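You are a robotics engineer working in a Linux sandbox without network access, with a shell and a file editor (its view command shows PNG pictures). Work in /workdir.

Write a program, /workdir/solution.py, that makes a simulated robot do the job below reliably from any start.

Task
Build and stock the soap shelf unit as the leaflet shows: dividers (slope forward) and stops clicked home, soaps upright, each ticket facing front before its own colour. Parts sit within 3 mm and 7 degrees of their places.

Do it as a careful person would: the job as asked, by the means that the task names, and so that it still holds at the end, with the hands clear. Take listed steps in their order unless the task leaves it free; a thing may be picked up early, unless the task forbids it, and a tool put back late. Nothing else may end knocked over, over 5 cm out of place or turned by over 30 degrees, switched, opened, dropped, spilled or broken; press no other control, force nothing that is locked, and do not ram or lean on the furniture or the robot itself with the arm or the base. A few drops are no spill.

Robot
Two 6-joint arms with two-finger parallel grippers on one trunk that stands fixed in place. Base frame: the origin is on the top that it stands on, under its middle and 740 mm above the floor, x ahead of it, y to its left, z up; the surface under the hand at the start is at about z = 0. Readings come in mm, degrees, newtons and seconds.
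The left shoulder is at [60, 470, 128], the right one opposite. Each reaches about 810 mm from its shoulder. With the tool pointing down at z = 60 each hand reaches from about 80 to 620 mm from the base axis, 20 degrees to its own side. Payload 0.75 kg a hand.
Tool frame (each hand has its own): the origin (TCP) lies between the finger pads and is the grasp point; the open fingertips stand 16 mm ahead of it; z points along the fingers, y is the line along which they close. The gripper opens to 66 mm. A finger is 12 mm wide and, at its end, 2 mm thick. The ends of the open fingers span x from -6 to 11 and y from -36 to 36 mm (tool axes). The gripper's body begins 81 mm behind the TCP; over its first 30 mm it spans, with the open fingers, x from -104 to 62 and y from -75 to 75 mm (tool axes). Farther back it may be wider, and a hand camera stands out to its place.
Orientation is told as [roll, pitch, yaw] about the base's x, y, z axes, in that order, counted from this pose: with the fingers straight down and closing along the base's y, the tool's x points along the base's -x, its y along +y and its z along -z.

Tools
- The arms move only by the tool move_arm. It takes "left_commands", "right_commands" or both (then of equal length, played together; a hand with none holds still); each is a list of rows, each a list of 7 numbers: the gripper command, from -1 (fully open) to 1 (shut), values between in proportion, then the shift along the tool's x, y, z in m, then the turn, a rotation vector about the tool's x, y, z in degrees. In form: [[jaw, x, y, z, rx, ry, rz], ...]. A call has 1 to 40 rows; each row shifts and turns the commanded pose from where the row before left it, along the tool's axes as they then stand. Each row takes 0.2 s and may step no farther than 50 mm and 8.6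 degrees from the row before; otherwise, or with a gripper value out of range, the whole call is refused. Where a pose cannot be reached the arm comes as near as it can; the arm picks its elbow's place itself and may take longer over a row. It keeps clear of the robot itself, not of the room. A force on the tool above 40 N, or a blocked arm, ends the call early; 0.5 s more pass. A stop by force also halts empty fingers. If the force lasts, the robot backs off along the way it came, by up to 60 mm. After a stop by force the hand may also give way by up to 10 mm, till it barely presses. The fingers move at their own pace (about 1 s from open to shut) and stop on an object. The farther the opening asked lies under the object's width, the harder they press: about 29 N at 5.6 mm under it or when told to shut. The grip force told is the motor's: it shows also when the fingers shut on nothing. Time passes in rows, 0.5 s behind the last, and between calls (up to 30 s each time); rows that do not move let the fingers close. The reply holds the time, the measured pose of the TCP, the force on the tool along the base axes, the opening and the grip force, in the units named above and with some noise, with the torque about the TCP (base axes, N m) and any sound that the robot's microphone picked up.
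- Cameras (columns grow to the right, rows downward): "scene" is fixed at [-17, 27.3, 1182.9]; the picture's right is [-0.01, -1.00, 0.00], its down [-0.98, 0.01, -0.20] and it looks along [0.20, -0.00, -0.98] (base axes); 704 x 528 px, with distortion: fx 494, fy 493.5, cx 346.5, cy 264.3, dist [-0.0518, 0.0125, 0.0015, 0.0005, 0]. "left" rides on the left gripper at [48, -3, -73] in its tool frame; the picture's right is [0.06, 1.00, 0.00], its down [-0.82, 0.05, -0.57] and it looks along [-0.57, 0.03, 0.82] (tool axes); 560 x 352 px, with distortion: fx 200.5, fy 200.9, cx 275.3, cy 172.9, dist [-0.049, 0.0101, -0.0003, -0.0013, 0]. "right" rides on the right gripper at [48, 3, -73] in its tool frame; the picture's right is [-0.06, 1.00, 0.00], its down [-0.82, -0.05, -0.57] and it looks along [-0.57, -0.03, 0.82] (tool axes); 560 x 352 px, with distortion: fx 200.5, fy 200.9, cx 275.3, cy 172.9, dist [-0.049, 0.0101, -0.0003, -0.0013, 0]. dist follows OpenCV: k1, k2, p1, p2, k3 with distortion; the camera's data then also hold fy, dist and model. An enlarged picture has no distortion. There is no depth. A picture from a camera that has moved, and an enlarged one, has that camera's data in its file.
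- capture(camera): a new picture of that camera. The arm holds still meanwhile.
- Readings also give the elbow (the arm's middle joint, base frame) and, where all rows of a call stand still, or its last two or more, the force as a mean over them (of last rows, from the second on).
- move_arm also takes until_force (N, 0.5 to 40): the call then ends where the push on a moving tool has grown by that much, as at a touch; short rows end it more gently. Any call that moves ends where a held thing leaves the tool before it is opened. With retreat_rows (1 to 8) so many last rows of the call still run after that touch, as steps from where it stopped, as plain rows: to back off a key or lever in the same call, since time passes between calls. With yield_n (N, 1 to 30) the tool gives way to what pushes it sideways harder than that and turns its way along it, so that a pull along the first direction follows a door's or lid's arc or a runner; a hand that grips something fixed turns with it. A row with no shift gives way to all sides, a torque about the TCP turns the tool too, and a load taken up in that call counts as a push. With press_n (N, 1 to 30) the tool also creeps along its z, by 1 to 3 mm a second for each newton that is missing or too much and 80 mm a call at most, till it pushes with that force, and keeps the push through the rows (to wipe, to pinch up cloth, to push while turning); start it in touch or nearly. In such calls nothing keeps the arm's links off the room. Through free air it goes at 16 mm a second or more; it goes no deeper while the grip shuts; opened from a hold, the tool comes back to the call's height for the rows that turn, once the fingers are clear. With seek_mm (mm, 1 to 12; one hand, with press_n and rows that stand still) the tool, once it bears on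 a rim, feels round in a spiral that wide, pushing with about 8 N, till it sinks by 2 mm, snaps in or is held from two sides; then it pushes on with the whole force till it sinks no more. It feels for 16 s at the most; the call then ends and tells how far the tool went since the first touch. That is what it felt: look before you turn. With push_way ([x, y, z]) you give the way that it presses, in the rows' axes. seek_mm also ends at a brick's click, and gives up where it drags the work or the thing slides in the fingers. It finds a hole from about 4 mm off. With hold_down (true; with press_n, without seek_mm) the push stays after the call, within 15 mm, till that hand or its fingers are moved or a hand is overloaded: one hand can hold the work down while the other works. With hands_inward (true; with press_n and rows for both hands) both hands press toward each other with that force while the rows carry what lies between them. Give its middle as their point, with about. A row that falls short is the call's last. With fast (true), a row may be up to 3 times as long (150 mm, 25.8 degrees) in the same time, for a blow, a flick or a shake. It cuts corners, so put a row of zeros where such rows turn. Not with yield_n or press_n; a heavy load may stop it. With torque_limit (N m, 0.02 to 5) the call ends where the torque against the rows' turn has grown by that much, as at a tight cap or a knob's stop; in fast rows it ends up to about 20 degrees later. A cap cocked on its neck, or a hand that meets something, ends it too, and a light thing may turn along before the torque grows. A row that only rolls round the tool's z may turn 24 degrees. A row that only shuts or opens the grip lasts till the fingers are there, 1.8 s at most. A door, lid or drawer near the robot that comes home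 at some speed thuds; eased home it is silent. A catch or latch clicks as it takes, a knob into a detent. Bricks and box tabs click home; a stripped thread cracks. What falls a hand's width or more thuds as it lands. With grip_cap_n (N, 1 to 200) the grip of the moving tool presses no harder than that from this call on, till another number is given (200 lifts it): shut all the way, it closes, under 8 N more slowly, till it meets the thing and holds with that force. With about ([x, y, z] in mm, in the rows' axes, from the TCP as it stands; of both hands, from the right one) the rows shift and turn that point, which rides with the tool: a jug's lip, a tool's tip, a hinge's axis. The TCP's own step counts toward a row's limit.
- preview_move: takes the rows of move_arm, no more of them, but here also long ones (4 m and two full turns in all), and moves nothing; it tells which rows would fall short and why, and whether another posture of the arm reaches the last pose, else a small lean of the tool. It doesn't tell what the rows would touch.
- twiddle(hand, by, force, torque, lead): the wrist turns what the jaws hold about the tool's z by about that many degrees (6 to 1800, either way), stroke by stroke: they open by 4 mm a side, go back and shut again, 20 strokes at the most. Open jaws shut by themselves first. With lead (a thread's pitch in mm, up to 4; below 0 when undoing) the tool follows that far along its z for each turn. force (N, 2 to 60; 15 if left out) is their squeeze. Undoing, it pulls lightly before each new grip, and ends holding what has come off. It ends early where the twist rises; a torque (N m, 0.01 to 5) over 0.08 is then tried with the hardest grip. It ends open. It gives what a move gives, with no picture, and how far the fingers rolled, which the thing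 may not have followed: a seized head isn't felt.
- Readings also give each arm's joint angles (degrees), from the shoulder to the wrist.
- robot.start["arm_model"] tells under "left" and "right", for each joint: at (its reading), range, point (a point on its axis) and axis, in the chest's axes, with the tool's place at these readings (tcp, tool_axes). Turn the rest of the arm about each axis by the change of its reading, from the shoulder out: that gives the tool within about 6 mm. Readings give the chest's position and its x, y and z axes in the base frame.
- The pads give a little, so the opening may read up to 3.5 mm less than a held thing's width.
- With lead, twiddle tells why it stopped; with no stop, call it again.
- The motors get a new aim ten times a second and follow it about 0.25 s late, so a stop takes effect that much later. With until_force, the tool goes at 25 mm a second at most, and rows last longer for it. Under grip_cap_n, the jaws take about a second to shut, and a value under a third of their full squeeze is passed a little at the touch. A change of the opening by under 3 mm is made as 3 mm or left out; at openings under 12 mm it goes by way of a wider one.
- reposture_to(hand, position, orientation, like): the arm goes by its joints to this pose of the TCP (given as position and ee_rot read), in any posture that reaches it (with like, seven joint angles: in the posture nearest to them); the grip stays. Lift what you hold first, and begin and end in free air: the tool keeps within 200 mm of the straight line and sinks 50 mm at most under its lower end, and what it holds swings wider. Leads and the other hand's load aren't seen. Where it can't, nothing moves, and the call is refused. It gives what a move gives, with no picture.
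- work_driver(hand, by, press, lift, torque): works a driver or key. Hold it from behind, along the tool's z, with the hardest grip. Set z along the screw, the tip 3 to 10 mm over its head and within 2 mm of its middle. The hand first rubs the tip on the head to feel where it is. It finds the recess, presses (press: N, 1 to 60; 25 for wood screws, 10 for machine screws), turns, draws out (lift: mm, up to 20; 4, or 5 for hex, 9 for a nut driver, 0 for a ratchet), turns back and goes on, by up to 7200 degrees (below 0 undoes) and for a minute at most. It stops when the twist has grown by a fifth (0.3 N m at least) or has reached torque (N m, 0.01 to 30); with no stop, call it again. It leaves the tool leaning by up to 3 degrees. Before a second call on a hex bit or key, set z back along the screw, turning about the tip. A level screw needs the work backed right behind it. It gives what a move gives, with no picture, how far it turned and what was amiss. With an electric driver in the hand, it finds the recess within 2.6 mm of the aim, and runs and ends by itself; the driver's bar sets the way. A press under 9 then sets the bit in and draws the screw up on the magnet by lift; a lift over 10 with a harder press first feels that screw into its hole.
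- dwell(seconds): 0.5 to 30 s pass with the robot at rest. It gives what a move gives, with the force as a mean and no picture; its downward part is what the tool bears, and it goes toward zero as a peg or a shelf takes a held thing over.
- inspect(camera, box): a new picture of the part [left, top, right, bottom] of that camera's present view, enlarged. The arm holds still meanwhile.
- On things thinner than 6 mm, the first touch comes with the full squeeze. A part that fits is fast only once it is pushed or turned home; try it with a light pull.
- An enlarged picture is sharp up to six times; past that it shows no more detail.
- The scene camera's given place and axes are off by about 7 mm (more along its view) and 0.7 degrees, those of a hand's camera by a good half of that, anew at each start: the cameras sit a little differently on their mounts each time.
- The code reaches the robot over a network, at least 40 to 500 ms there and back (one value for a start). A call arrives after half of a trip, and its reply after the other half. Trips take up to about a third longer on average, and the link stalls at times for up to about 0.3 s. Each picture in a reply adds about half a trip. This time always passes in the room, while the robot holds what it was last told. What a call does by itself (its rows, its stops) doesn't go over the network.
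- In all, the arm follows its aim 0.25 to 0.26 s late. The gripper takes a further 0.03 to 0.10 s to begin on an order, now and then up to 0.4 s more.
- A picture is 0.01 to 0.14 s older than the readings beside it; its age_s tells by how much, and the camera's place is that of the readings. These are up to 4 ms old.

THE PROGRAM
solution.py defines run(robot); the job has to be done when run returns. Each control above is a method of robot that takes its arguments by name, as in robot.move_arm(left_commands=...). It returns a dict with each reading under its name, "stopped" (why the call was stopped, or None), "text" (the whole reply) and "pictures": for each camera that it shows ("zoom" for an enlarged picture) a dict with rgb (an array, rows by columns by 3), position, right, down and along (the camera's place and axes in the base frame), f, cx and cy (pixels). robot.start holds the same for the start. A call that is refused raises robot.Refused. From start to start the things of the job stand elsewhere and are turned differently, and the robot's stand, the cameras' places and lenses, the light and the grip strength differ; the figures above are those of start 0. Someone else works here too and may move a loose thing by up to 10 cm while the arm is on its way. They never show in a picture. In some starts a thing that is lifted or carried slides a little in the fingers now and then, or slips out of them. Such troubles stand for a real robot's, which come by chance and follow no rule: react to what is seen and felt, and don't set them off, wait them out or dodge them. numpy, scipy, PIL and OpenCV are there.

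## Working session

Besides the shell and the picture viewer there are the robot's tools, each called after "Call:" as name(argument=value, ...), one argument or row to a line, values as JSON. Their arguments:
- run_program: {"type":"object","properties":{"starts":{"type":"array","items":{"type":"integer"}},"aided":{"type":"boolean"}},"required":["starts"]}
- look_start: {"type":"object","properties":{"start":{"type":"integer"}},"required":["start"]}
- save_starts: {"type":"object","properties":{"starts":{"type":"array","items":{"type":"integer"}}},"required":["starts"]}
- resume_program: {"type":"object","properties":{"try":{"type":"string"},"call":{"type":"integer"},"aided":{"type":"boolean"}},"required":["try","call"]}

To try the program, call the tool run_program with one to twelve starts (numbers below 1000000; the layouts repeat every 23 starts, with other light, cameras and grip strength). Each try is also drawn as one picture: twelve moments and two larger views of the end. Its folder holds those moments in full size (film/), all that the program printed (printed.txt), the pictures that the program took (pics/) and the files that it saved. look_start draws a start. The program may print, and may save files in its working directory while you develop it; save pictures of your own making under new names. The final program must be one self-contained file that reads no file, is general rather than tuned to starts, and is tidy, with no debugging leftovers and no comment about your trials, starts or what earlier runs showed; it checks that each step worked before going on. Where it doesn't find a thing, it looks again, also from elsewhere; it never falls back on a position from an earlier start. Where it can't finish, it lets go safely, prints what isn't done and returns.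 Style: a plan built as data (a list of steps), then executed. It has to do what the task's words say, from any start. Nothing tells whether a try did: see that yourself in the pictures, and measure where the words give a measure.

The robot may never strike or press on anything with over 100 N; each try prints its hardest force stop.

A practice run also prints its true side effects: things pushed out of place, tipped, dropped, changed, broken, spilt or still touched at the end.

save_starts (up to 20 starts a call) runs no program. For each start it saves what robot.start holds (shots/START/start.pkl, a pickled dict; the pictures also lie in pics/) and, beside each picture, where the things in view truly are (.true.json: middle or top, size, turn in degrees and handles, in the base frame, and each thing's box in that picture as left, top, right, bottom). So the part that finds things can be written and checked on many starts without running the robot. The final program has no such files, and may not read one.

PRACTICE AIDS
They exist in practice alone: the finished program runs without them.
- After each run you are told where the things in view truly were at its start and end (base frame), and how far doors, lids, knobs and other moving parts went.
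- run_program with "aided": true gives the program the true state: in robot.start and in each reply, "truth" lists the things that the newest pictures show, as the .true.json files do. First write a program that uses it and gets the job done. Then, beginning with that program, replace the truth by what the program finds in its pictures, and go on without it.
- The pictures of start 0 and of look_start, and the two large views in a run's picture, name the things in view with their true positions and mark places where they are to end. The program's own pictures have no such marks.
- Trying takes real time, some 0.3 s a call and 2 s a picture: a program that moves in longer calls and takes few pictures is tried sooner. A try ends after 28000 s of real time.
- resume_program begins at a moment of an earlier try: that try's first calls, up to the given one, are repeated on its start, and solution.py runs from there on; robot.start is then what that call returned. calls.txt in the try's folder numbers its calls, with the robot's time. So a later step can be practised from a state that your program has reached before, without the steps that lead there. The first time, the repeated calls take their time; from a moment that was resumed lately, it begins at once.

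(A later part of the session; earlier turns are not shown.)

```bash
cd /workdir; ls runs | tail -15; for s in 128 130 135 143; do echo == $s; cat runs/041_start$s/printed.txt | tail -20; ls runs/041_start$s; ls runs/041_start$s/pics | wc -l; done
```

```text
039_start123
039_start124
040_start116
041_start125
041_start126
041_start127
041_start128
041_start129
041_start130
041_start131
041_start132
041_start133
041_start134
041_start135
041_start143
== 128
Stopped early: divider 2 from the right: the base was not found.
Not done: divider 2 from the right, divider 3 from the right, divider 4 from the right, orange lane's front stop, pink lane's front stop, green lane's front stop, orange lane's back stop, pink lane's back stop, green lane's back stop, orange ticket, pink ticket, green ticket, front orange soap, front green soap, front pink soap, back orange soap, back green soap, back pink soap.
calls.txt
film
film.png
pics
printed.txt
solution.py
3662
== 130
Stopped early: the base is not where it was.
Not done: divider 1 from the right, divider 2 from the right, divider 3 from the right, divider 4 from the right, orange lane's front stop, pink lane's front stop, green lane's front stop, orange lane's back stop, pink lane's back stop, green lane's back stop, orange ticket, pink ticket, green ticket, front orange soap, front green soap, front pink soap, back orange soap, back green soap, back pink soap.
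calls.txt
film
film.png
pics
printed.txt
solution.py
80
== 135
Stopped early: back green soap: no hand reaches both the part and its place.
Not done: back green soap.
calls.txt
film
film.png
pics
printed.txt
solution.py
672
== 143
Stopped early: back green soap: no hand reaches both the part and its place.
Not done: back green soap.
calls.txt
film
film.png
pics
printed.txt
solution.py
644
```

```bash
cd /workdir; cat src/h_room.py
```

```text
# ---------------------------------------------------------------- what stands where

@dataclass(eq=False)
class Part:
    """A part with its holder (a fixture, a hand or the table) and its frame in the holder's."""
    shape: Shape
    holder: str
    pose: np.ndarray
    home: bool = False

    @property
    def upright(self):
        return self.pose[2, 2] > 0.9

    def is_near(self, pose):
        """Whether a frame in the holder's has its middle about where the part's is, and rests in the same way."""
        middles = apply(self.pose, self.shape.middle) - apply(pose, self.shape.middle)
        return np.linalg.norm(middles) < 12 and abs(self.pose[2, :3] @ pose[2, :3]) > 0.9


FIXTURES = {"base": BASE, "rack": RACK}
HOLDERS = ("base", "rack", "table")
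HERE = np.eye(4)
CAUGHT_ON_RIM = [frame((0, 3 * end, 4.5), turn(0, 10 * end)) for end in (-1, 1)]
BACKDROP = (block((-900, 900), (-900, 900), (300, 350), "table", edges=False), HERE)


def racked_parts():
    rows = [(DIVIDER, x, 0.0) for x in RACK_DIVIDER_XS]
    rows += [(FRONT_STOP, RACK_FRONT_STOP_X, y) for y in LANES]
    rows += [(BACK_STOP, RACK_BACK_STOP_X, y) for y in LANES]
    rows += [(TICKETS[colour], 0.0, y) for colour, y in zip(("orange", "green", "pink"), LANES)]
    return [Part(shape, "rack", flat(x, y, 0, RACK_FLOOR)) for shape, x, y in rows]


def keep_outs(base, rack):
    """Room left to the other kit beside the rack, the leaflet behind the base, the camera's pole and the arms' feet."""
    def space(xs, ys, zs):
        return block(xs, ys, zs, "table", spacing=1e3)

    foot = max(190.0, apply(inverse(base) @ rack, RACK.corners)[:, 0].max() + 15)
    sections = (90, (foot + 54, foot + 250), (-230, 230)), (260, (foot + 156, foot + 250), (-230, 230))
    kit = [(space((-50, 330), (112, 250), (0, 94)), rack), (space((-50, 330), (138, 700), (0, 122)), rack)]
    leaflet = [(wedge("table", *sections, spacing=1e3), base)]
    pole = [(space((-25, 25), (-25, 25), (0, 1200)), HERE), (space((-45, 45), (-45, 45), (0, 25)), HERE)]
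    feet = [(space((-100, 115), (y - 55, y + 55), (0, 160)), HERE) for y in (-470, 470)]
    return kit + leaflet + pole + feet


class Room:
    """The robot's picture of the bench, kept up to date from its cameras."""

    def __init__(self, robot):
        self.robot = robot
        self.survey = Survey(robot.start)
        self.arms = {side: Arm(robot, self.survey, side) for side in SIDES}
        self.parts = racked_parts()
        self.surroundings = []

    def partner(self, arm):
        return next(other for other in self.arms.values() if other is not arm)

    def frame_of(self, holder):
        if holder in self.arms:
            return self.arms[holder].tool
        return self.survey.fixture(holder) if holder in FIXTURES else HERE

    def pose_of(self, part):
        return self.frame_of(part.holder) @ part.pose

    def occupant(self, holder, pose):
        return next((part for part in self.parts if part.holder == holder and distance(part.pose, pose) < 12), None)

    def spares(self, shape):
        """The parts of a shape that stand somewhere and are not yet home."""
        return [part for part in self.parts if part.shape is shape and part.holder in HOLDERS and not part.home]

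    def lose(self, part):
        """Forget where a part is."""
        if part.holder in self.arms:
            self.arms[part.holder].load = None
        self.parts.remove(part)

    def bodies_on(self, holder, without=None):
        """A holder's own body and its parts, in the holder's frame."""
        own = [(FIXTURES[holder], HERE)] if holder in FIXTURES else []
        return own + [body for part in self.parts if part.holder == holder and part is not without
                      for body in placed(part.shape, part.pose)]

    def bodies(self, holders=HOLDERS, without=None):
        return [body for holder in holders if holder in self.survey.fixtures or holder not in FIXTURES
                for body in moved(self.frame_of(holder), self.bodies_on(holder, without))]

    def obstacles(self, without=None):
        return Obstacles([(TABLE, HERE)] + self.bodies(without=without) + self.surroundings)

    def hand_screens(self, camera, without=None):
        """A hand's fingers and what they hold, and the other arm unless it is parked, in that hand's camera."""
        if camera not in self.arms:
            return []
        arm = self.arms[camera]
        bodies = fingers(arm.width) + self.bodies_on(camera, without)
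        if not (other := self.partner(arm)).parked:
            bodies += moved(inverse(arm.tool), other.bodies(other.q) + self.bodies([other.side], without))
        return moved(inverse(self.survey.mount(camera)), bodies)

    def capture(self, camera):
        picture = Picture(self.robot.capture(camera=camera)["pictures"][camera])
        if camera in self.arms:
            self.arms[camera].q = self.survey.stance(camera, picture)[0]
        return picture

    def zoom(self, camera, picture, points, margin=6):
        """An enlarged picture of the points (camera's frame) of a wide one."""
        pixels = picture.project(points)
        low = np.clip(pixels.min(0) - margin, 0, picture.size - 24)
        high = np.clip(pixels.max(0) + margin, low + 24, picture.size)
        return Picture(self.robot.inspect(camera=camera, box=[int(v) for v in (*low, *high)])["pictures"]["zoom"])

    def zoom_on(self, camera, wide, solid, pose, margin):
        return self.zoom(camera, wide, apply(inverse(self.survey.camera(camera, wide)) @ pose, solid.corners), margin)

    def fit_fixture(self, camera, picture, name, near=None):
        """Fit a fixture with its parts, beginning where it is expected or at a frame in the room."""
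        guess, doubt = self.survey.predict(camera, picture, name)
        others = self.bodies([holder for holder in HOLDERS if holder != name])
        scenery = [(TABLE, HERE)] + moved(inverse(self.frame_of(name)), others)
        start = None if near is None else inverse(self.survey.camera(camera, picture)) @ near
        return fit_edges(picture, guess, 4 * doubt, self.bodies_on(name), scenery, self.hand_screens(camera),
                         reaches_for(picture, guess, doubt), start)

    def fit_part(self, camera, picture, part, doubt, pose=None):
        """Fit one part, expected at a frame in the room; the fit's frame is given in the room, too."""
        pose, view = self.pose_of(part) if pose is None else pose, self.survey.camera(camera, picture)
        scenery = moved(inverse(self.pose_of(part)), [(TABLE, HERE)] + self.bodies(without=part))
        guess = inverse(view) @ pose
        fit = fit_edges(picture, guess, doubt, placed(part.shape, HERE), scenery, self.hand_screens(camera, part))
        return replace(fit, pose=view @ fit.pose)

    def fit_resting(self, camera, picture, part, pose, shift, rise=1.2, lean=0.15):
        """Fit a part that may have shifted and turned on what it rests on, from a frame in the room."""
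        level = inverse(pose) @ frame(apply(pose, part.shape.middle))
        doubt = carried(spread((shift, shift, rise), (lean, lean, shift)), level)
        return self.fit_part(camera, picture, part, doubt, pose)

    def fit_slotted(self, camera, wide, part, seat):
        """Fit a plate at its seat, a frame in the room. It has caught on the slot's rim only if it plainly slants."""
        picture = self.zoom_on(camera, wide, part.shape.solids[0], seat, 14)
        doubt, fits = spread((0.5, 1.0, 1.5), (3.0, 1.5, 0.7)), []
        for lie in (HERE, *CAUGHT_ON_RIM):
            fit = self.fit_part(camera, picture, part, doubt, seat @ lie)
            level = abs(untwist(inverse(seat) @ fit.pose)[3]) < 5
            fits.append((fit.share + 0.15, replace(fit, pose=seat)) if level else (fit.share, fit))
        return max(fits, key=lambda scored: scored[0])[1]

    def agreements(self, camera, picture, part, poses):
        """How well a coloured part, at each of some frames in the room, accounts for its colour there (0 to 1)."""
        seen, colour = inverse(self.survey.camera(camera, picture)), part.shape.material
        corners = picture.project(np.vstack([apply(seen @ pose, part.shape.solids[0].corners) for pose in poses]))
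        margin = 0.2 * np.ptp(corners, axis=0).max()
        low, high = np.maximum(corners.min(0) - margin, 0), np.minimum(corners.max(0) + margin, picture.size - 1)
        pixels = np.stack(np.meshgrid(*np.linspace(low, high, 48 if len(poses) == 1 else 80).T), -1).reshape(-1, 2)
        rays, like = unit(picture.rays(pixels)), picture.sample(pixels, picture.likeness[colour])
        other, beyond = cast(rays, moved(seen, self.bodies(without=part)) + self.hand_screens(camera, part))
        plain = ~np.isin(beyond // 2 * 2, [TONE_INDEX[name] for name in (colour, "wood", "unsure")])
        due, scores = np.maximum(like, 1 - 0.7 * picture.sample(pixels, picture.glare)), []
        for pose in poses:
            own, tones = cast(rays, placed(part.shape, seen @ pose))
            inside = (own < other) & (tones // 2 == TONE_INDEX[colour] // 2)
            outside = ~inside & ((own < other) | plain)
            scores.append(np.sum(like * inside) / (np.sum(due * inside + like * outside) + 20))
        return np.array(scores) * np.all(high > low)

    def agreement(self, camera, picture, part, pose):
        return self.agreements(camera, picture, part, [pose])[0]

    def shows(self, camera, picture, part, fit):
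        """Whether a part's fit is good enough to say that it is there."""
        if part.shape.kind != "soap":
            return fit.share > 0.4
        return fit.share > 0.4 and fit.share + self.agreement(camera, picture, part, fit.pose) > 1

    def fit_held(self, side, picture, held):
        """Fit the soap in a hand, with its frames given in the tool. It has slid only if that fits plainly better."""
        arm, mount = self.arms[side], self.survey.mount(side)
        part, view, up = arm.load, self.survey.camera(side, picture), arm.tool[2, :3]
        pinch = inverse(held) @ frame(PINCH, turn(1, math.degrees(math.atan2(up[0], up[2]))))
        scenery = moved(inverse(view @ inverse(mount) @ held), [(TABLE, HERE)] + self.bodies())
        model, screens = placed(part.shape, HERE), self.hand_screens(side, part)

        def fit_within(guess, doubt):
            return fit_edges(picture, guess, carried(doubt, pinch), model, scenery, screens)

        pose = fit_within(inverse(mount) @ held, spread((0.05, 0.7, 0.05), (0.3, 0.05, 0.6))).pose
        kept, slid = (fit_within(pose, spread((1.5, 0.15, 4.0), (0.1, 2.5, 0.1)) * scale) for scale in (0.03, 1))
        fit = slid if slid.proof > max(kept.proof + 0.2, 0.55) else kept
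        return replace(fit, pose=mount @ fit.pose)

    def find_held(self, side, picture):
        """The frame in the tool at which a picture shows the soap in a hand. If it is not about where it was,
        it is sought by its colour among the ways in which it has room to have slid and swivelled."""
        arm = self.arms[side]
        part, tool = arm.load, arm.tool

        def judged(guess):
            fit = self.fit_held(side, picture, guess)
            return fit.proof / 2 + self.agreement(side, picture, part, tool @ fit.pose), fit.pose

        score, held = judged(part.pose)
        if score > 1.1:
            return held
        along, across, pinched = held[:3, 2], np.cross(held[:3, 2], (0, 1, 0)), apply(inverse(held), PINCH)[2]
        ways = [(shift, 0) for shift in range(-20, 21, 4) if shift] + [(0, angle) for angle in range(-72, 73, 6)]
        guesses = [swivelled(shifted(held, (pinched - z) * along + shift * across), angle)
                   for z in np.arange(14, part.shape.height + 7, 4) for shift, angle in ways]
        poses, obstacles = [tool @ guess for guess in guesses], self.obstacles()
        likeliest = (guesses[rank] for rank in np.argsort(-self.agreements(side, picture, part, poses))
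                     if obstacles.clearance(placed(part.shape, poses[rank]), 0) > -8)
        candidates = [(score + 0.15, held), *map(judged, itertools.islice(likeliest, 8))]
        return max(candidates, key=lambda scored: scored[0])[1]

    def find_across(self, side, part, name):
        """The frame in the tool at which the other hand sees a held plate, against a fixture that both hands see.
        Such a view is rough, so only a plain slide or swivel counts."""
        fixture, wide = self.look(part.holder, name)[0], self.capture(side)
        corners = [apply(self.frame_of(name), FIXTURES[name].corners),
                   apply(self.pose_of(part), part.shape.solids[0].corners)]
        picture = self.zoom(side, wide, apply(inverse(self.survey.camera(side, wide)), np.vstack(corners)))
        ground = self.fit_fixture(side, picture, name)
        if ground.share < 0.33:
            return part.pose
        self.survey.add(side, picture, name, ground)
        tool = self.survey.camera(side, picture) @ ground.pose @ inverse(fixture) @ self.frame_of(part.holder)
        pinch = inverse(part.pose) @ frame(PINCH)

        def fit_within(slide, swivel, angle):
            doubt = carried(spread((slide, 0.5, slide), (0.3, swivel, 0.3)), pinch)
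            return self.fit_part(side, picture, part, doubt, tool @ swivelled(part.pose, angle))

        kept, slid = fit_within(0.8, 1.5, 0), [fit_within(4, 3, angle) for angle in (0, -12, 12, -24, 24)]
        fit = max([kept] + slid, key=lambda fit: fit.proof + 0.15 * (fit is kept))
        x, _, z, _, angle, _ = untwist(inverse(tool @ frame(PINCH)) @ fit.pose @ pinch)
        plain = fit.proof > 0.5 and (math.hypot(x, z) > 2.5 or abs(angle) > 4.5)
        return shifted(swivelled(part.pose, angle), (x, 0, z)) if plain else part.pose

    def fit_fingers(self, side, wide):
        """Learn how the camera sits on the hand from the fingertips."""
        model, mount = fingers(self.arms[side].width, FINGER_SEEN), self.survey.mount(side)
        tips = np.concatenate([apply(pose, solid.corners[solid.corners[:, 2] > 0]) for solid, pose in model])
        picture = self.zoom(side, wide, apply(inverse(mount), tips), 40)
        guess, doubt = self.survey.predict(side, picture, "fingers")
        reaches = (24, 16, 10, 6, 4, 3, 2, 2)
        fits = [fit_edges(picture, guess, doubt, model, [BACKDROP], [], reaches, guess @ frame((x, y, 0)))
                for x, y in ((0, 0), (4, 0), (-4, 0), (0, 4), (0, -4))]
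        fit = max(fits, key=lambda fit: fit.seen)
        if fit.share > 0.6:
            self.survey.add(side, picture, "fingers", fit)

    def look(self, side, name):
        """The frame of a fixture (or the table) as this hand's camera sees it now, and the picture."""
        picture = self.capture(side)
        if name not in FIXTURES:
            return HERE, picture
        fit = self.fit_fixture(side, picture, name)
        if fit.share < 0.33:
            raise Trouble(f"the {name} is not where it was")
        self.survey.add(side, picture, name, fit)
        return self.survey.camera(side, picture) @ fit.pose, picture

    def first_look(self, side):
        """Find the base in the picture of a hand camera that is still far off; its lanes look alike."""
        picture = self.capture(side)
        self.fit_fingers(side, picture)
        base = self.survey.fixture("base")
        view, grid = inverse(base) @ self.survey.camera(side, picture), Grid((-140, -180), (140, 180), 2)
        _, match = find_base(picture, view, grid, np.arange(-12, 13, 2), 70, self.hand_screens(side))
        fits = [self.fit_fixture(side, picture, "base", base @ match @ flat(0, y)) for y in LANES]
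        fit = max(fits, key=lambda fit: fit.share * fit.seen ** 0.25)
        if fit.share < 0.55:
            raise Trouble(f"the {side} hand's camera does not find the base")
        self.survey.add(side, picture, "base", fit)

    def confirm_fixture(self, camera, wide, name, pose=None):
        """Whether a closer look shows a fixture where it is thought to be, or else about at a new frame."""
        state = self.survey.state()
        if pose is None:
            self.survey.loosen(name, 2.0, 0.5)
        else:
            self.survey.set_fixture(name, pose)
        picture = self.zoom_on(camera, wide, FIXTURES[name], self.frame_of(name), 14)
        fit = self.fit_fixture(camera, picture, name)
        if fit.share > 0.4:
            self.survey.add(camera, picture, name, fit)
        else:
            self.survey.restore(state)
        return fit.share > 0.4

    def find_fixture(self, camera, name):
        """Whether a new picture shows a fixture: where it was, where its pattern is, or not far from where it was."""
        wide, known = self.capture(camera), name in self.survey.fixtures
        view = self.survey.camera(camera, wide)
        if not (known and self.confirm_fixture(camera, wide, name)):
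            _, pose = (find_base(wide, view, BENCH, np.arange(-20, 21, 2), screens=self.hand_screens(camera))
                       if name == "base" else find_rack(wide, view))
            guesses = [pose, self.frame_of(name)] if known else [pose]
            if not any(self.confirm_fixture(camera, wide, name, guess) for guess in guesses):
                return False
        if self.survey.fixtures == set(FIXTURES):
            self.surroundings = keep_outs(self.frame_of("base"), self.frame_of("rack"))
        return True

    def open_table(self, camera, picture):
        """The pixels in which loose things can be on the table."""
        view, (width, height) = self.survey.camera(camera, picture), picture.size
        pixels = np.dstack(np.meshgrid(np.arange(0.0, width, 4), np.arange(0.0, height, 4)))
        rays = picture.rays(pixels) @ view[:3, :3].T
        points = view[:3, 3] + rays * ((40 - view[2, 3]) / np.minimum(rays[..., 2:], -1e-3))
        free = (np.abs(points[..., 0] - 260) < 340) & (points[..., 1] > -680)
        free &= apply(inverse(self.frame_of("rack")), points)[..., 1] < 100
        free = cv2.resize(free.astype(np.float32), (width, height))
        for solid, pose in self.bodies((*FIXTURES, *SIDES)):
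            if apply(inverse(view) @ pose, solid.corners)[:, 2].min() > 20:
                free *= 1 - filled(outline(picture, inverse(view) @ pose, solid), picture.size)
        return free

    def soap_among(self, camera, wide, shape, guesses):
        """The soap that a closer look shows at one of some frames, if any. One that stands is likelier."""
        picture = self.zoom_on(camera, wide, shape.solids[0], guesses[0], 50) if camera == "scene" else wide
        best = (0.9, None)
        for guess in guesses:
            part = Part(shape, "table", guess)
            fit = self.fit_resting(camera, picture, part, guess, 8, rise=3)
            part.pose = slid_on_level(guess, fit.pose, shape.middle)
            score = self.agreement(camera, picture, part, fit.pose) + fit.share / 2 + 0.05 * part.upright
            best = max(best, (score, part), key=lambda scored: scored[0])
        return best[1]

    def find_soaps(self, camera):
        """Bring the soaps on the table up to date from a new picture."""
        wide = self.capture(camera)
        view, free = self.survey.camera(camera, wide), self.open_table(camera, wide)
        for colour, shape in SOAPS.items():
            unseen, new = [part for part in self.parts if part.shape is shape and part.holder == "table"], []
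            for guesses in soap_patches(wide, view, wide.likeness[colour] * free, shape):
                same = [part for part in unseen if any(map(part.is_near, guesses))]
                if same:
                    unseen.remove(same[0])
                else:
                    new.append(self.soap_among(camera, wide, shape, guesses))
            for part in filter(None, new):
                if sum(other.shape is shape for other in self.parts) >= 2 and unseen:
                    self.parts.remove(unseen.pop(int(np.argmin([distance(part.pose, other.pose) for other in unseen]))))
                self.parts.append(part)
```

```bash
cd /workdir; cat src/k_job.py
```

```text
# ---------------------------------------------------------------- the job

@dataclass(frozen=True, eq=False)
class Step:
    """One part of the leaflet: its stage, its name, its shape and its place in the base."""
    stage: int
    name: str
    shape: Shape
    place: Place


AROUND_SLOT = ((0, 0), (0, 0), (0, 2), (0, -2), (1.8, 0), (-1.8, 0), (3.5, 0), (-3.5, 0))
AROUND_LANE = ((0, 0), (-1.5, 0), (-1.5, 2), (-1.5, -2), (-3.5, 0), (1.5, 0))
INTO_FRONT_ROW = ((6, 68), (5, 59), (5, 40), (4, 15), (-0.5, 1.2))
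INTO_BACK_ROW = ((14, 70), (-1.7, 60), (-1.7, 42), (0, 28), (0, 1.2))
INTO_RACK = ((0, 68), (0, 17), (0, 2))
WITHIN_LANE = ((0, 7), (0, 7), (0, 1.2))
FRONT_SOAP_X, BACK_SOAP_X = -12.0, 16.7


def slot(x, y, yaw, start):
    return Place("base", flat(x, y, yaw, SLOT_FLOOR), ((0, start), (0, 18), (0, 2.5)), AROUND_SLOT)


def shelf(x, y, way):
    return Place("base", flat(x, y, 0, DECK), way, AROUND_LANE, EITHER_FACE)


# The slots fill from the right, so that a free one is left in which a part can change hands.
# The middle soaps come last, so that only they have to be gripped between neighbours.
FROM_RIGHT = list(zip(COLOURS, LANES))[::-1]
MIDDLE_LAST = sorted(FROM_RIGHT, key=lambda lane: lane[1] == 0)
PLAN = [
    *(Step(1, f"divider {number} from the right", DIVIDER, slot(DIVIDER_X, y, 90, 36))
      for number, y in enumerate(DIVIDER_YS[::-1], 1)),
    *(Step(2, f"{colour} lane's front stop", FRONT_STOP, slot(FRONT_STOP_X, y, 0, 60)) for colour, y in FROM_RIGHT),
    *(Step(3, f"{colour} lane's back stop", BACK_STOP, slot(BACK_STOP_X, y, 0, 70)) for colour, y in FROM_RIGHT),
    *(Step(4, f"{colour} ticket", TICKETS[colour], slot(TICKET_X, y, 0, 36)) for colour, y in FROM_RIGHT),
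    *(Step(5, f"front {colour} soap", SOAPS[colour], shelf(FRONT_SOAP_X, y, INTO_FRONT_ROW))
      for colour, y in MIDDLE_LAST),
    *(Step(6, f"back {colour} soap", SOAPS[colour], shelf(BACK_SOAP_X, y, INTO_BACK_ROW))
      for colour, y in MIDDLE_LAST),
]

# The soaps leave the fingers no room at the tickets, so what is built is reviewed before it is stocked.
BUILDING = [step for step in PLAN if step.shape.kind != "soap"]
STOCKING = [step for step in PLAN if step.shape.kind == "soap"]

RACK_SLOTS = [(part.shape.kind, Place("rack", part.pose, INTO_RACK, AROUND_SLOT)) for part in racked_parts()]
SLOTS = [(step.shape.kind, step.place) for step in PLAN] + RACK_SLOTS


class Job:
    """Works through the plan. After any trouble it takes stock of the bench before it tries again."""

    ATTEMPTS = 10
    AIMED, ACCEPTED, ALLOWED = 1.9, 2.7, 3.0

    def __init__(self, robot):
        self.room = Room(robot)
        self.planner = Planner(self.room)
        self.handler = Handler(self.room, self.planner)
        self.trouble = self.carry = None

    def attempt(self, action, *arguments):
        """Whether an action went through without trouble. A refused call or a degenerate fit counts as trouble, too."""
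        try:
            if self.trouble:
                self.recover()
            self.trouble = None
            action(*arguments)
        except (Trouble, self.room.robot.Refused, ValueError, cv2.error) as error:
            self.trouble = Trouble(error)
        return not self.trouble

    def persist(self, action):
        if not any(self.attempt(action) for _ in range(3)):
            raise self.trouble

    def find_fixtures(self):
        for name in FIXTURES:
            if not any(self.room.find_fixture(camera, name) for camera in self.handler.cameras()):
                raise Trouble(f"the {name} was not found")

    def prepare(self):
        self.find_fixtures()
        for side in ("right", "left"):
            self.handler.calibrate(self.room.arms[side])
        self.handler.park()
        self.room.find_soaps("scene")

    def free_hands(self):
        """Make sure of what the hands hold, and open those that hold nothing."""
        for arm in self.room.arms.values():
            if arm.load:
                arm.set_jaw(0)
                with contextlib.suppress(Trouble):
                    self.handler.check_grip(arm)
            if arm.load is None and arm.opening == 0:
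                arm.set_jaw(arm.width + 12)

    def recover(self):
        """Draw back, look at the whole bench anew, and look for the part if one was lost."""
        self.free_hands()
        self.find_fixtures()
        self.handler.park()
        self.room.find_soaps("scene")
        if self.carry and self.is_missing(self.carry[0].part):
            self.handler.seek(*self.carry)
        self.carry = None

    def is_missing(self, part):
        """Whether a part was lost and has not turned up again."""
        known, needed = (sum(each.shape is part.shape for each in things) for things in (self.room.parts, PLAN))
        return part not in self.room.parts and known < needed

    def done(self, step, tolerance):
        part = self.room.occupant(step.place.holder, step.place.pose)
        return part is not None and part.home and distance(part.pose, step.place.pose) < tolerance

    def parts_for(self, step):
        """The parts that could go to a step's place. One that is in the base already comes first."""
        if step.shape.kind != "soap":
            self.room.find_soaps("scene")
        else:
            for camera in self.handler.cameras():
                self.room.find_soaps(camera)
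                if self.room.spares(step.shape) or self.room.occupant(step.place.holder, step.place.pose):
                    break
        spares, standing = self.room.spares(step.shape), self.room.occupant(step.place.holder, step.place.pose)
        if not (spares or standing):
            raise Trouble(f"no {step.shape.kind} was found")
        return [standing] if standing else [part for part in spares if part.holder == "base"] or spares

    def place_for(self, step):
        """A step's place. A soap that stands there already, a little off, need not leave its lane to be set right."""
        part = self.room.occupant(step.place.holder, step.place.pose)
        if part is None or part.shape.kind != "soap":
            return step.place
        same_face = flat(0, 0, 180 * round(yaw_of(part.pose) / 180))
        return replace(step.place, way=WITHIN_LANE, offsets=((0, 0),), rests=(same_face,))

    def choose_hop(self, step):
        """The next carry for a step: of the part that a hand still holds, or else of the handiest one."""
        slots = [place for kind, place in SLOTS if kind == step.shape.kind and place is not step.place
                 and not self.room.occupant(place.holder, place.pose)]
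        for arm in self.room.arms.values():
            if arm.load and arm.load.shape is step.shape and (hop := self.planner.onward_hop(arm, step.place, slots)):
                return hop
            if arm.load:
                self.handler.lay_down(arm)
        return self.planner.next_hop(self.parts_for(step), self.place_for(step), slots)

    def advance(self, step):
        """Make one carry toward a step."""
        hop = self.choose_hop(step)
        self.carry = hop, [(hop.place.holder, hop.goal), (hop.part.holder, hop.part.pose)]
        try:
            if hop.part.holder != hop.side:
                self.handler.take(hop)
            Placing(self.handler, hop, hop.place.pose is step.place.pose).carry_out()
        except Trouble:
            self.planner.mishaps.update([(hop.part, hop.side), (hop.side, hop.grip), (hop.part, spot_of(hop.place))])
            raise
        self.carry = None

    def carry_out(self, step, tolerance):
        """Work at a step until its part is home, asking a little less with each carry."""
        for number in range(self.ATTEMPTS):
            if self.done(step, min(tolerance + 0.2 * max(number - 1, 0), self.ACCEPTED)):
                return
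            self.attempt(self.advance, step)
        if not self.done(step, self.ALLOWED):
            raise Trouble(f"{step.name}: {self.trouble or 'it does not stay in its place'}")

    def work_through(self, plan, tolerance):
        """Go stage by stage. A step that fails is taken up again after the rest of its stage."""
        for _, stage in itertools.groupby(plan, key=lambda step: step.stage):
            steps = list(stage)
            for step in steps:
                with contextlib.suppress(Trouble):
                    self.carry_out(step, tolerance)
            for step in steps:
                self.carry_out(step, self.ACCEPTED)

    def lane_views(self, kind, x, z):
        """Look at each lane in turn with an open hand, which stands at x and z from the base's middle.
        Gives each of its parts of a kind, with its seat, the hand, the base's frame as seen, and the picture."""
        middle = self.room.frame_of("base")[:3, 3]
        arm = self.room.arms["left" if middle[1] > 30 else "right"]
        arm.opening = WIDEST
        for _, y in FROM_RIGHT:
            self.handler.travel(arm, tool_at(middle + (x, y, z)))
            base, picture = self.room.look(arm.side, "base")
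            for seat in (step.place.pose for step in PLAN if step.shape.kind == kind):
                if seat[1, 3] == y and (part := self.room.occupant("base", seat)):
                    yield part, seat, arm.side, base, picture

    def review_tickets(self):
        """See from the front how each ticket stands, since no click tells of it."""
        for part, seat, side, base, picture in self.lane_views("ticket", -140, 130):
            fit = self.room.fit_slotted(side, picture, part, base @ seat)
            part.home = fit.share > 0.4
            part.pose = inverse(base) @ fit.pose if part.home else seat

    def review_soaps(self):
        """Measure the soaps from straight above, where their sides do not show."""
        for part, _, side, base, picture in self.lane_views("soap", 30, 145):
            fit = self.room.fit_resting(side, picture, part, base @ part.pose, 1.5, rise=0.3)
            if fit.share > 0.45:
                part.pose = slid_on_level(part.pose, inverse(base) @ fit.pose, part.shape.middle)

    def put_right(self, plan, review):
        """Review the work and set right what is off, asking a little less each time, until a review finds nothing."""
        for tolerance in np.linspace(self.AIMED + 0.3, self.ACCEPTED, 3):
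            self.persist(review)
            if all(self.done(step, tolerance) for step in plan):
                return
            self.work_through(plan, tolerance)
        self.persist(review)

    def finish(self):
        """Put down what is still held, and take the hands clear."""
        self.free_hands()
        self.handler.park()
        for arm in self.room.arms.values():
            if arm.load:
                self.handler.lay_down(arm)
        self.handler.park()


def run(robot):
    job = Job(robot)
    try:
        job.persist(job.prepare)
        for steps, review in ((BUILDING, job.review_tickets), (STOCKING, job.review_soaps)):
            job.work_through(steps, job.AIMED)
            job.put_right(steps, review)
    except Trouble as trouble:
        print(f"Stopped early: {trouble}.")
    for _ in range(3):
        with contextlib.suppress(Trouble):
            job.finish()
            break
    undone = [step.name for step in PLAN if not job.done(step, job.ALLOWED)]
    print(f"Not done: {', '.join(undone)}." if undone else "The unit is built and stocked.")
```

View /workdir/runs/041_start128/film.png

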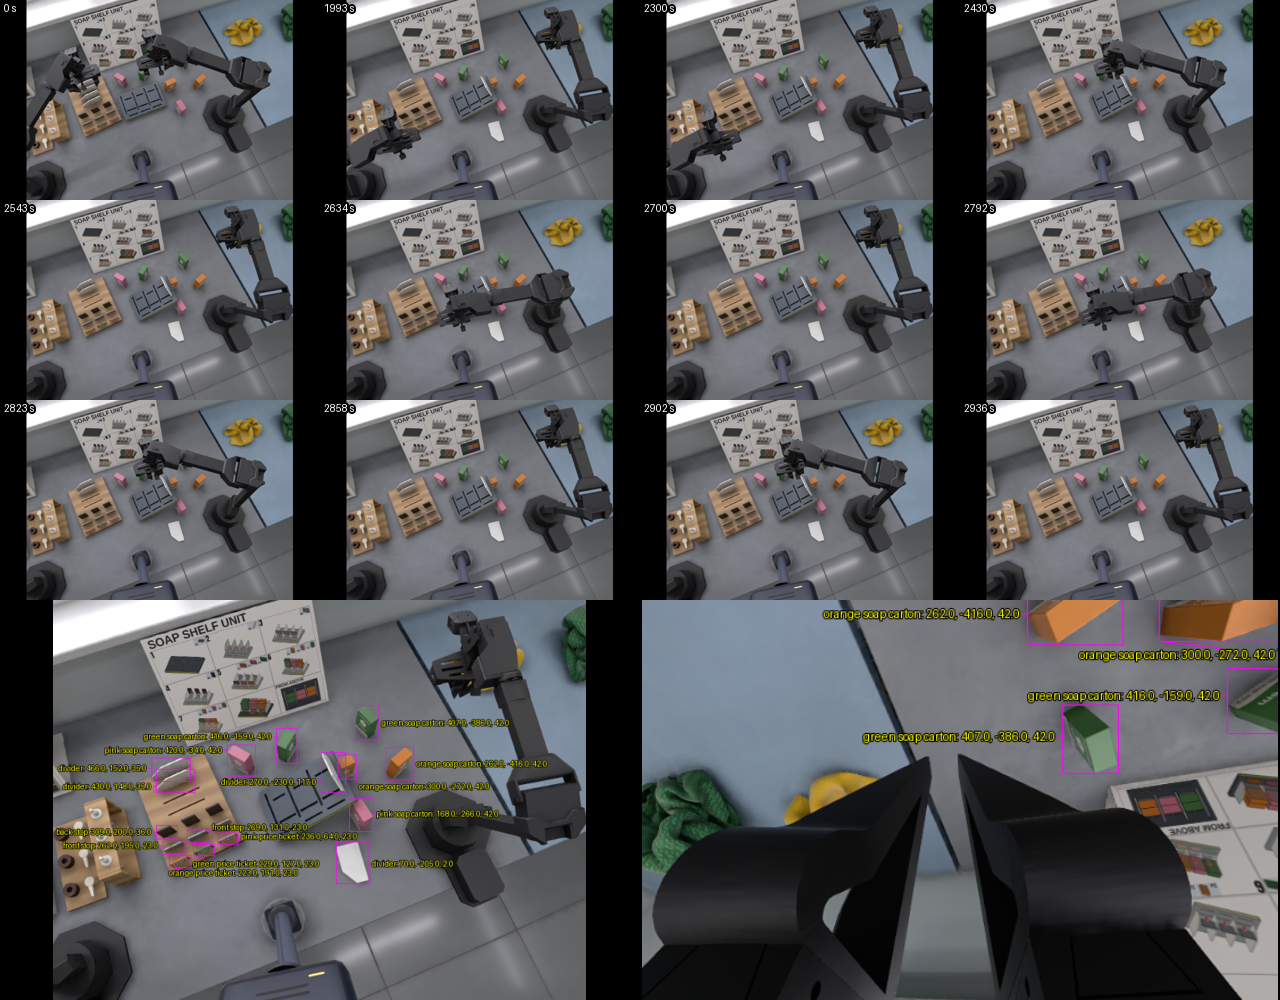

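View /workdir/runs/041_start130/film.png

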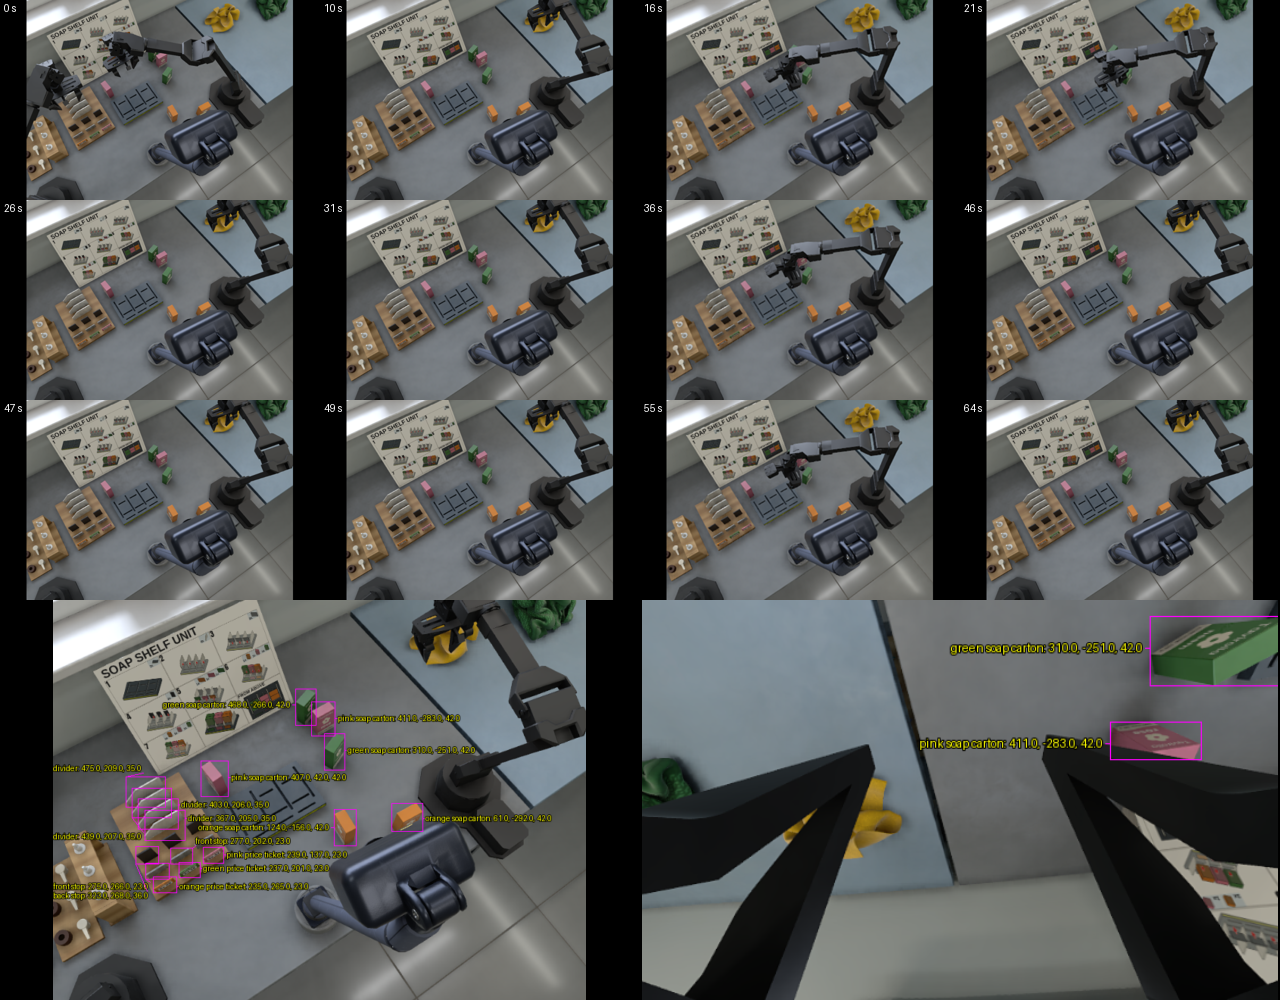

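```bash
cd /workdir; cat src/j_handling.py
```

```text
# ---------------------------------------------------------------- taking and putting

IN_SLOT = (0.5, 1.0, 1.5)


def squared(held, width_axis):
    """A held part's frame in the tool, with the faces that the fingers press on set true between them."""
    across = held[:3, width_axis] * np.sign(held[1, width_axis])
    true = twist(np.r_[0, 0, 0, np.degrees(np.cross(across, (0, 1, 0)))])
    held = frame(PINCH) @ true @ frame(-PINCH) @ held
    return shifted(held, (0, -held[1, 3], 0))


class Handler:
    """Moves the hands about and picks parts up, looking before each grip."""

    VIEWS = ((0, 70, 140, -80, 10), (-20, 80, 125, 0, 0), (-30, 70, 125, -45, 20))
    LOOKOUTS = (("right", 130, -60), ("right", 130, -280), ("right", 300, -400), ("right", 300, -170),
                ("left", 290, 40), ("left", 110, 170))
    AT_GRIP = (0.9, 0.9, 1.6, 1.3, 1.3, 0.8)

    def __init__(self, room, planner):
        self.room, self.planner = room, planner

    def park(self):
        for arm in self.room.arms.values():
            arm.park()

    def travel(self, arm, goal):
        for other in self.room.arms.values():
            if other is not arm or not arm.aim_known:
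                other.park()
        arm.follow(self.planner.route(arm, goal))

    def cameras(self):
        """Cameras to search with in turn: the scene camera over the clear bench, then a hand's from each lookout."""
        self.park()
        yield "scene"
        for side, x, y in self.LOOKOUTS:
            self.travel(self.room.arms[side], tool_at((x, y, 230)))
            yield from (side, "scene")

    def calibrate(self, arm):
        """Learn how an arm and its camera truly stand from a few views of the base."""
        for number, (x, y, z, yaw, tilt) in enumerate(self.VIEWS):
            position = self.room.frame_of("base")[:3, 3] + (x, y * arm.outward, z)
            self.travel(arm, tool_at(position, yaw * arm.outward, tilt))
            if number == 0:
                self.room.first_look(arm.side)
            else:
                self.room.look(arm.side, "base")

    def locate(self, arm, part, doubt):
        """A resting part's frame as the hand's camera sees it; a soap may be off by some mm of doubt."""
        holder, picture = self.room.look(arm.side, part.holder)
        if part.shape.kind != "soap":
            return holder @ part.pose
        fit = self.room.fit_resting(arm.side, picture, part, holder @ part.pose, doubt)
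        if not self.room.shows(arm.side, picture, part, fit):
            self.room.lose(part)
            self.room.find_soaps(arm.side)
            raise Trouble("a soap is not where it was")
        part.pose = slid_on_level(part.pose, inverse(holder) @ fit.pose, part.shape.middle)
        return raised(holder @ part.pose, (fit.pose - holder @ part.pose)[2, 3])

    def seek(self, hop, haunts):
        """Look whether a lost part stands in one of the fixtures' places between which it was carried."""
        arm, part = self.room.arms[hop.side], hop.part
        for name, pose in haunts:
            if name in FIXTURES and not self.room.occupant(name, pose):
                part.holder, part.pose, part.home = name, pose, False
                self.travel(arm, raised(self.room.pose_of(part) @ hop.grip.tool, hop.grip.depth + 40))
                holder, picture = self.room.look(arm.side, name)
                slack = (4, 4, 4) if part.shape.kind == "soap" else IN_SLOT
                fit = self.room.fit_resting(arm.side, picture, part, holder @ pose, *slack)
                if self.room.shows(arm.side, picture, part, fit):
                    part.pose = inverse(holder) @ fit.pose if part.shape.kind == "soap" else pose
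                    self.room.parts.append(part)
                    return

    def lay_down(self, arm):
        """Lower a part that cannot be stood anywhere onto the table, as it hangs, and let go of it."""
        part, obstacles = arm.load, self.room.obstacles()
        corners = apply(self.room.pose_of(part), part.shape.solids[0].corners)
        lowest = np.r_[corners[:, :2].mean(0), corners[:, 2].min() - 1]
        tools = [shifted(arm.tool, np.r_[spot, 0] - lowest) for spot in self.planner.free_spots(part)]
        if not tools:
            raise Trouble("the table has no free spot")
        tool = min(tools, key=lambda tool: posture_cost(arm, tool, 40, False) + crowding_cost(obstacles, tool, WIDEST))
        self.travel(arm, raised(tool, 40))
        with contextlib.suppress(Trouble):
            arm.go(tool, step=5, free=False)
        arm.rest()
        arm.set_jaw(arm.width + 12)
        self.room.lose(part)
        arm.go(raised(arm.tool, 60), free=False)

    def take(self, hop):
        arm, part, grip = self.room.arms[hop.side], hop.part, hop.grip
        above = grip.depth + 12
        arm.opening = grip.approach
        self.travel(arm, raised(self.room.pose_of(part) @ grip.tool, above + 16))
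        tool = self.locate(arm, part, 6 if part.holder == "table" else 2) @ grip.tool
        arm.go(raised(tool, above))
        tool = self.locate(arm, part, 2.5) @ grip.tool
        arm.settle(raised(tool, above), (1.5, 1.5, 3, 1.5, 1.5, 1.5))
        arm.go(tool, step=8)
        pose = self.locate(arm, part, 1)
        arm.halt_at(pose @ grip.tool, self.AT_GRIP)
        if part.holder in FIXTURES:
            self.room.survey.loosen(part.holder, *((1.5, 0.5) if part.holder == "rack" else (0.3, 0.15)))
        self.shut_on(arm, part, grip, pose)
        arm.go(raised(arm.tool, min(18, hop.place.way[0][1])), step=5, free=False)
        self.check_grip(arm)

    def shut_on(self, arm, part, grip, pose):
        """Grip a part that stands at a frame in the room."""
        before = arm.tool
        arm.set_jaw(0, grip_cap_n=grip.newtons)
        if not grip.holds(arm.width):
            self.room.lose(part)
            raise Trouble(f"the fingers missed a {part.shape.kind}")
        part.holder, part.home, arm.load, arm.grip = arm.side, False, part, grip
        part.pose = squared(inverse(between(before, arm.tool, 0.5)) @ pose, int(grip.width == part.shape.length))

    def check_grip(self, arm):
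        """Make sure that the part is still held."""
        part = arm.load
        if not arm.grip.holds(arm.width):
            self.room.lose(part)
            raise Trouble(f"a {part.shape.kind} slipped out")

    def note_seat(self, arm, held):
        """Take note of how the part sits in the fingers. If it has swivelled far, the carry has to be planned anew."""
        arm.load.pose = held
        if np.linalg.norm(untwist(arm.grip.tool @ held)[3:]) > 10:
            arm.grip = replace(arm.grip, tool=inverse(held))
            raise Trouble(f"a {arm.load.shape.kind} has swivelled in the fingers")

    def check_plate(self, arm, name):
        """See how a plate sits in the fingers. Their own camera sees it only on edge, so the other hand looks."""
        other = self.room.partner(arm)
        if (view := self.planner.side_view(other)) is not None:
            arm.rest()
            with other.visit(view):
                held = self.room.find_across(other.side, arm.load, name)
            arm.read(other.reply)
            self.note_seat(arm, held)


class Placing:
    """One go at standing a held part in a place."""

    PUSHES = (12, 18, 24, 29, 34)
    AT_GATE = (1.1, 1.1, 2.5, 1.0, 1.0, 0.7)
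    AT_REST = (1.0, 0.8, 1.6, 1.5, 1.5, 1.5)

    def __init__(self, handler, hop, final):
        self.handler, self.room, self.final = handler, handler.room, final
        self.arm, self.part, self.place = self.room.arms[hop.side], hop.part, hop.place
        self.goal, self.rest = hop.goal, hop.rest
        self.holder, self.offset = self.room.frame_of(hop.place.holder), (0, 0)

    def tool(self, x, z):
        """The tool's frame with the part at a point of its way."""
        place = self.holder @ self.place.pose @ flat(*self.offset)
        return place @ frame((x, 0, z)) @ self.rest @ inverse(self.part.pose)

    def height(self):
        return -self.arm.miss(self.tool(0, 0))[2]

    def look(self):
        """Look at the place, and at how a soap sits in the fingers."""
        arm = self.arm
        self.handler.check_grip(arm)
        self.holder, picture = self.room.look(arm.side, self.place.holder)
        if self.part.shape.kind == "soap":
            self.handler.note_seat(arm, self.room.find_held(arm.side, picture))

    def feel_to(self, x, z):
        """Make a move that something may hold up."""
        with contextlib.suppress(Trouble):
            self.arm.go(self.tool(x, z), step=5, free=False)
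        if not self.arm.clicked:
            self.handler.check_grip(self.arm)

    def seat_plate(self):
        """Enter the slot; a plate that has to click is pushed, harder each time, until it does.
        The arm gives under load, so it takes a look to tell the slot from its rim."""
        arm, click = self.arm, self.final and self.part.shape.clicks
        self.feel_to(*self.place.way[-1])
        if self.height() > 3.5 or self.final:
            arm.push(5)
        if not arm.clicked:
            self.look()
        entered = self.height() < 5.5
        for newtons in self.PUSHES if click and entered else ():
            if arm.clicked or self.height() < -4:
                break
            arm.push(newtons)
        arm.rest()
        return arm.clicked or (entered and not click)

    def lower_soap(self):
        """Go down stage by stage, as long as nothing holds the soap up."""
        for x, z in self.place.way[2:]:
            self.feel_to(x, z)
            self.look()
            if self.height() > z + 4.5:
                return False
        self.offset = (0, 0)
        self.arm.halt_at(self.tool(*self.place.way[-1]), self.AT_REST, free=False)
        return self.height() < 6

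    def lead_in(self):
        """Bring the part into its place. A plate that was held up may have shifted, so the other hand looks at it."""
        start, gate = self.place.way[:2]
        soap = self.part.shape.kind == "soap"
        if distance(self.arm.tool, self.tool(*start)) > 15:
            self.handler.travel(self.arm, self.tool(*start))
        self.arm.clicked = False
        for offset in self.place.offsets:
            self.look()
            self.offset = offset
            self.arm.go(self.tool(*start), self.tool(*gate))
            self.look()
            self.arm.settle(self.tool(*gate), self.AT_GATE)
            if self.lower_soap() if soap else self.seat_plate():
                return
            self.feel_to(*gate)
            self.arm.go(self.tool(*start))
            if not soap:
                self.handler.check_plate(self.arm, self.place.holder)
        raise Trouble(f"a {self.part.shape.kind} does not go into its place")

    def carry_out(self):
        """Stand the part in its place and let go. Unless it has clicked, see that it stays there."""
        arm, part = self.arm, self.part
        self.lead_in()
        arm.set_jaw(arm.grip.release)
        part.holder, part.pose, part.home, arm.load = self.place.holder, self.goal, arm.clicked or self.final, None
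        if part.holder in FIXTURES:
            self.room.survey.loosen(part.holder, 0.3, 0.15)
        tool = arm.tool
        arm.go(raised(tool, 14), raised(tool, arm.grip.depth + 22), step=8, free=False)
        if part.shape.kind == "soap":
            self.handler.locate(arm, part, 2)
        elif part.home and not arm.clicked:
            holder, picture = self.room.look(arm.side, part.holder)
            part.home = self.room.fit_resting(arm.side, picture, part, holder @ part.pose, *IN_SLOT).share > 0.4
```

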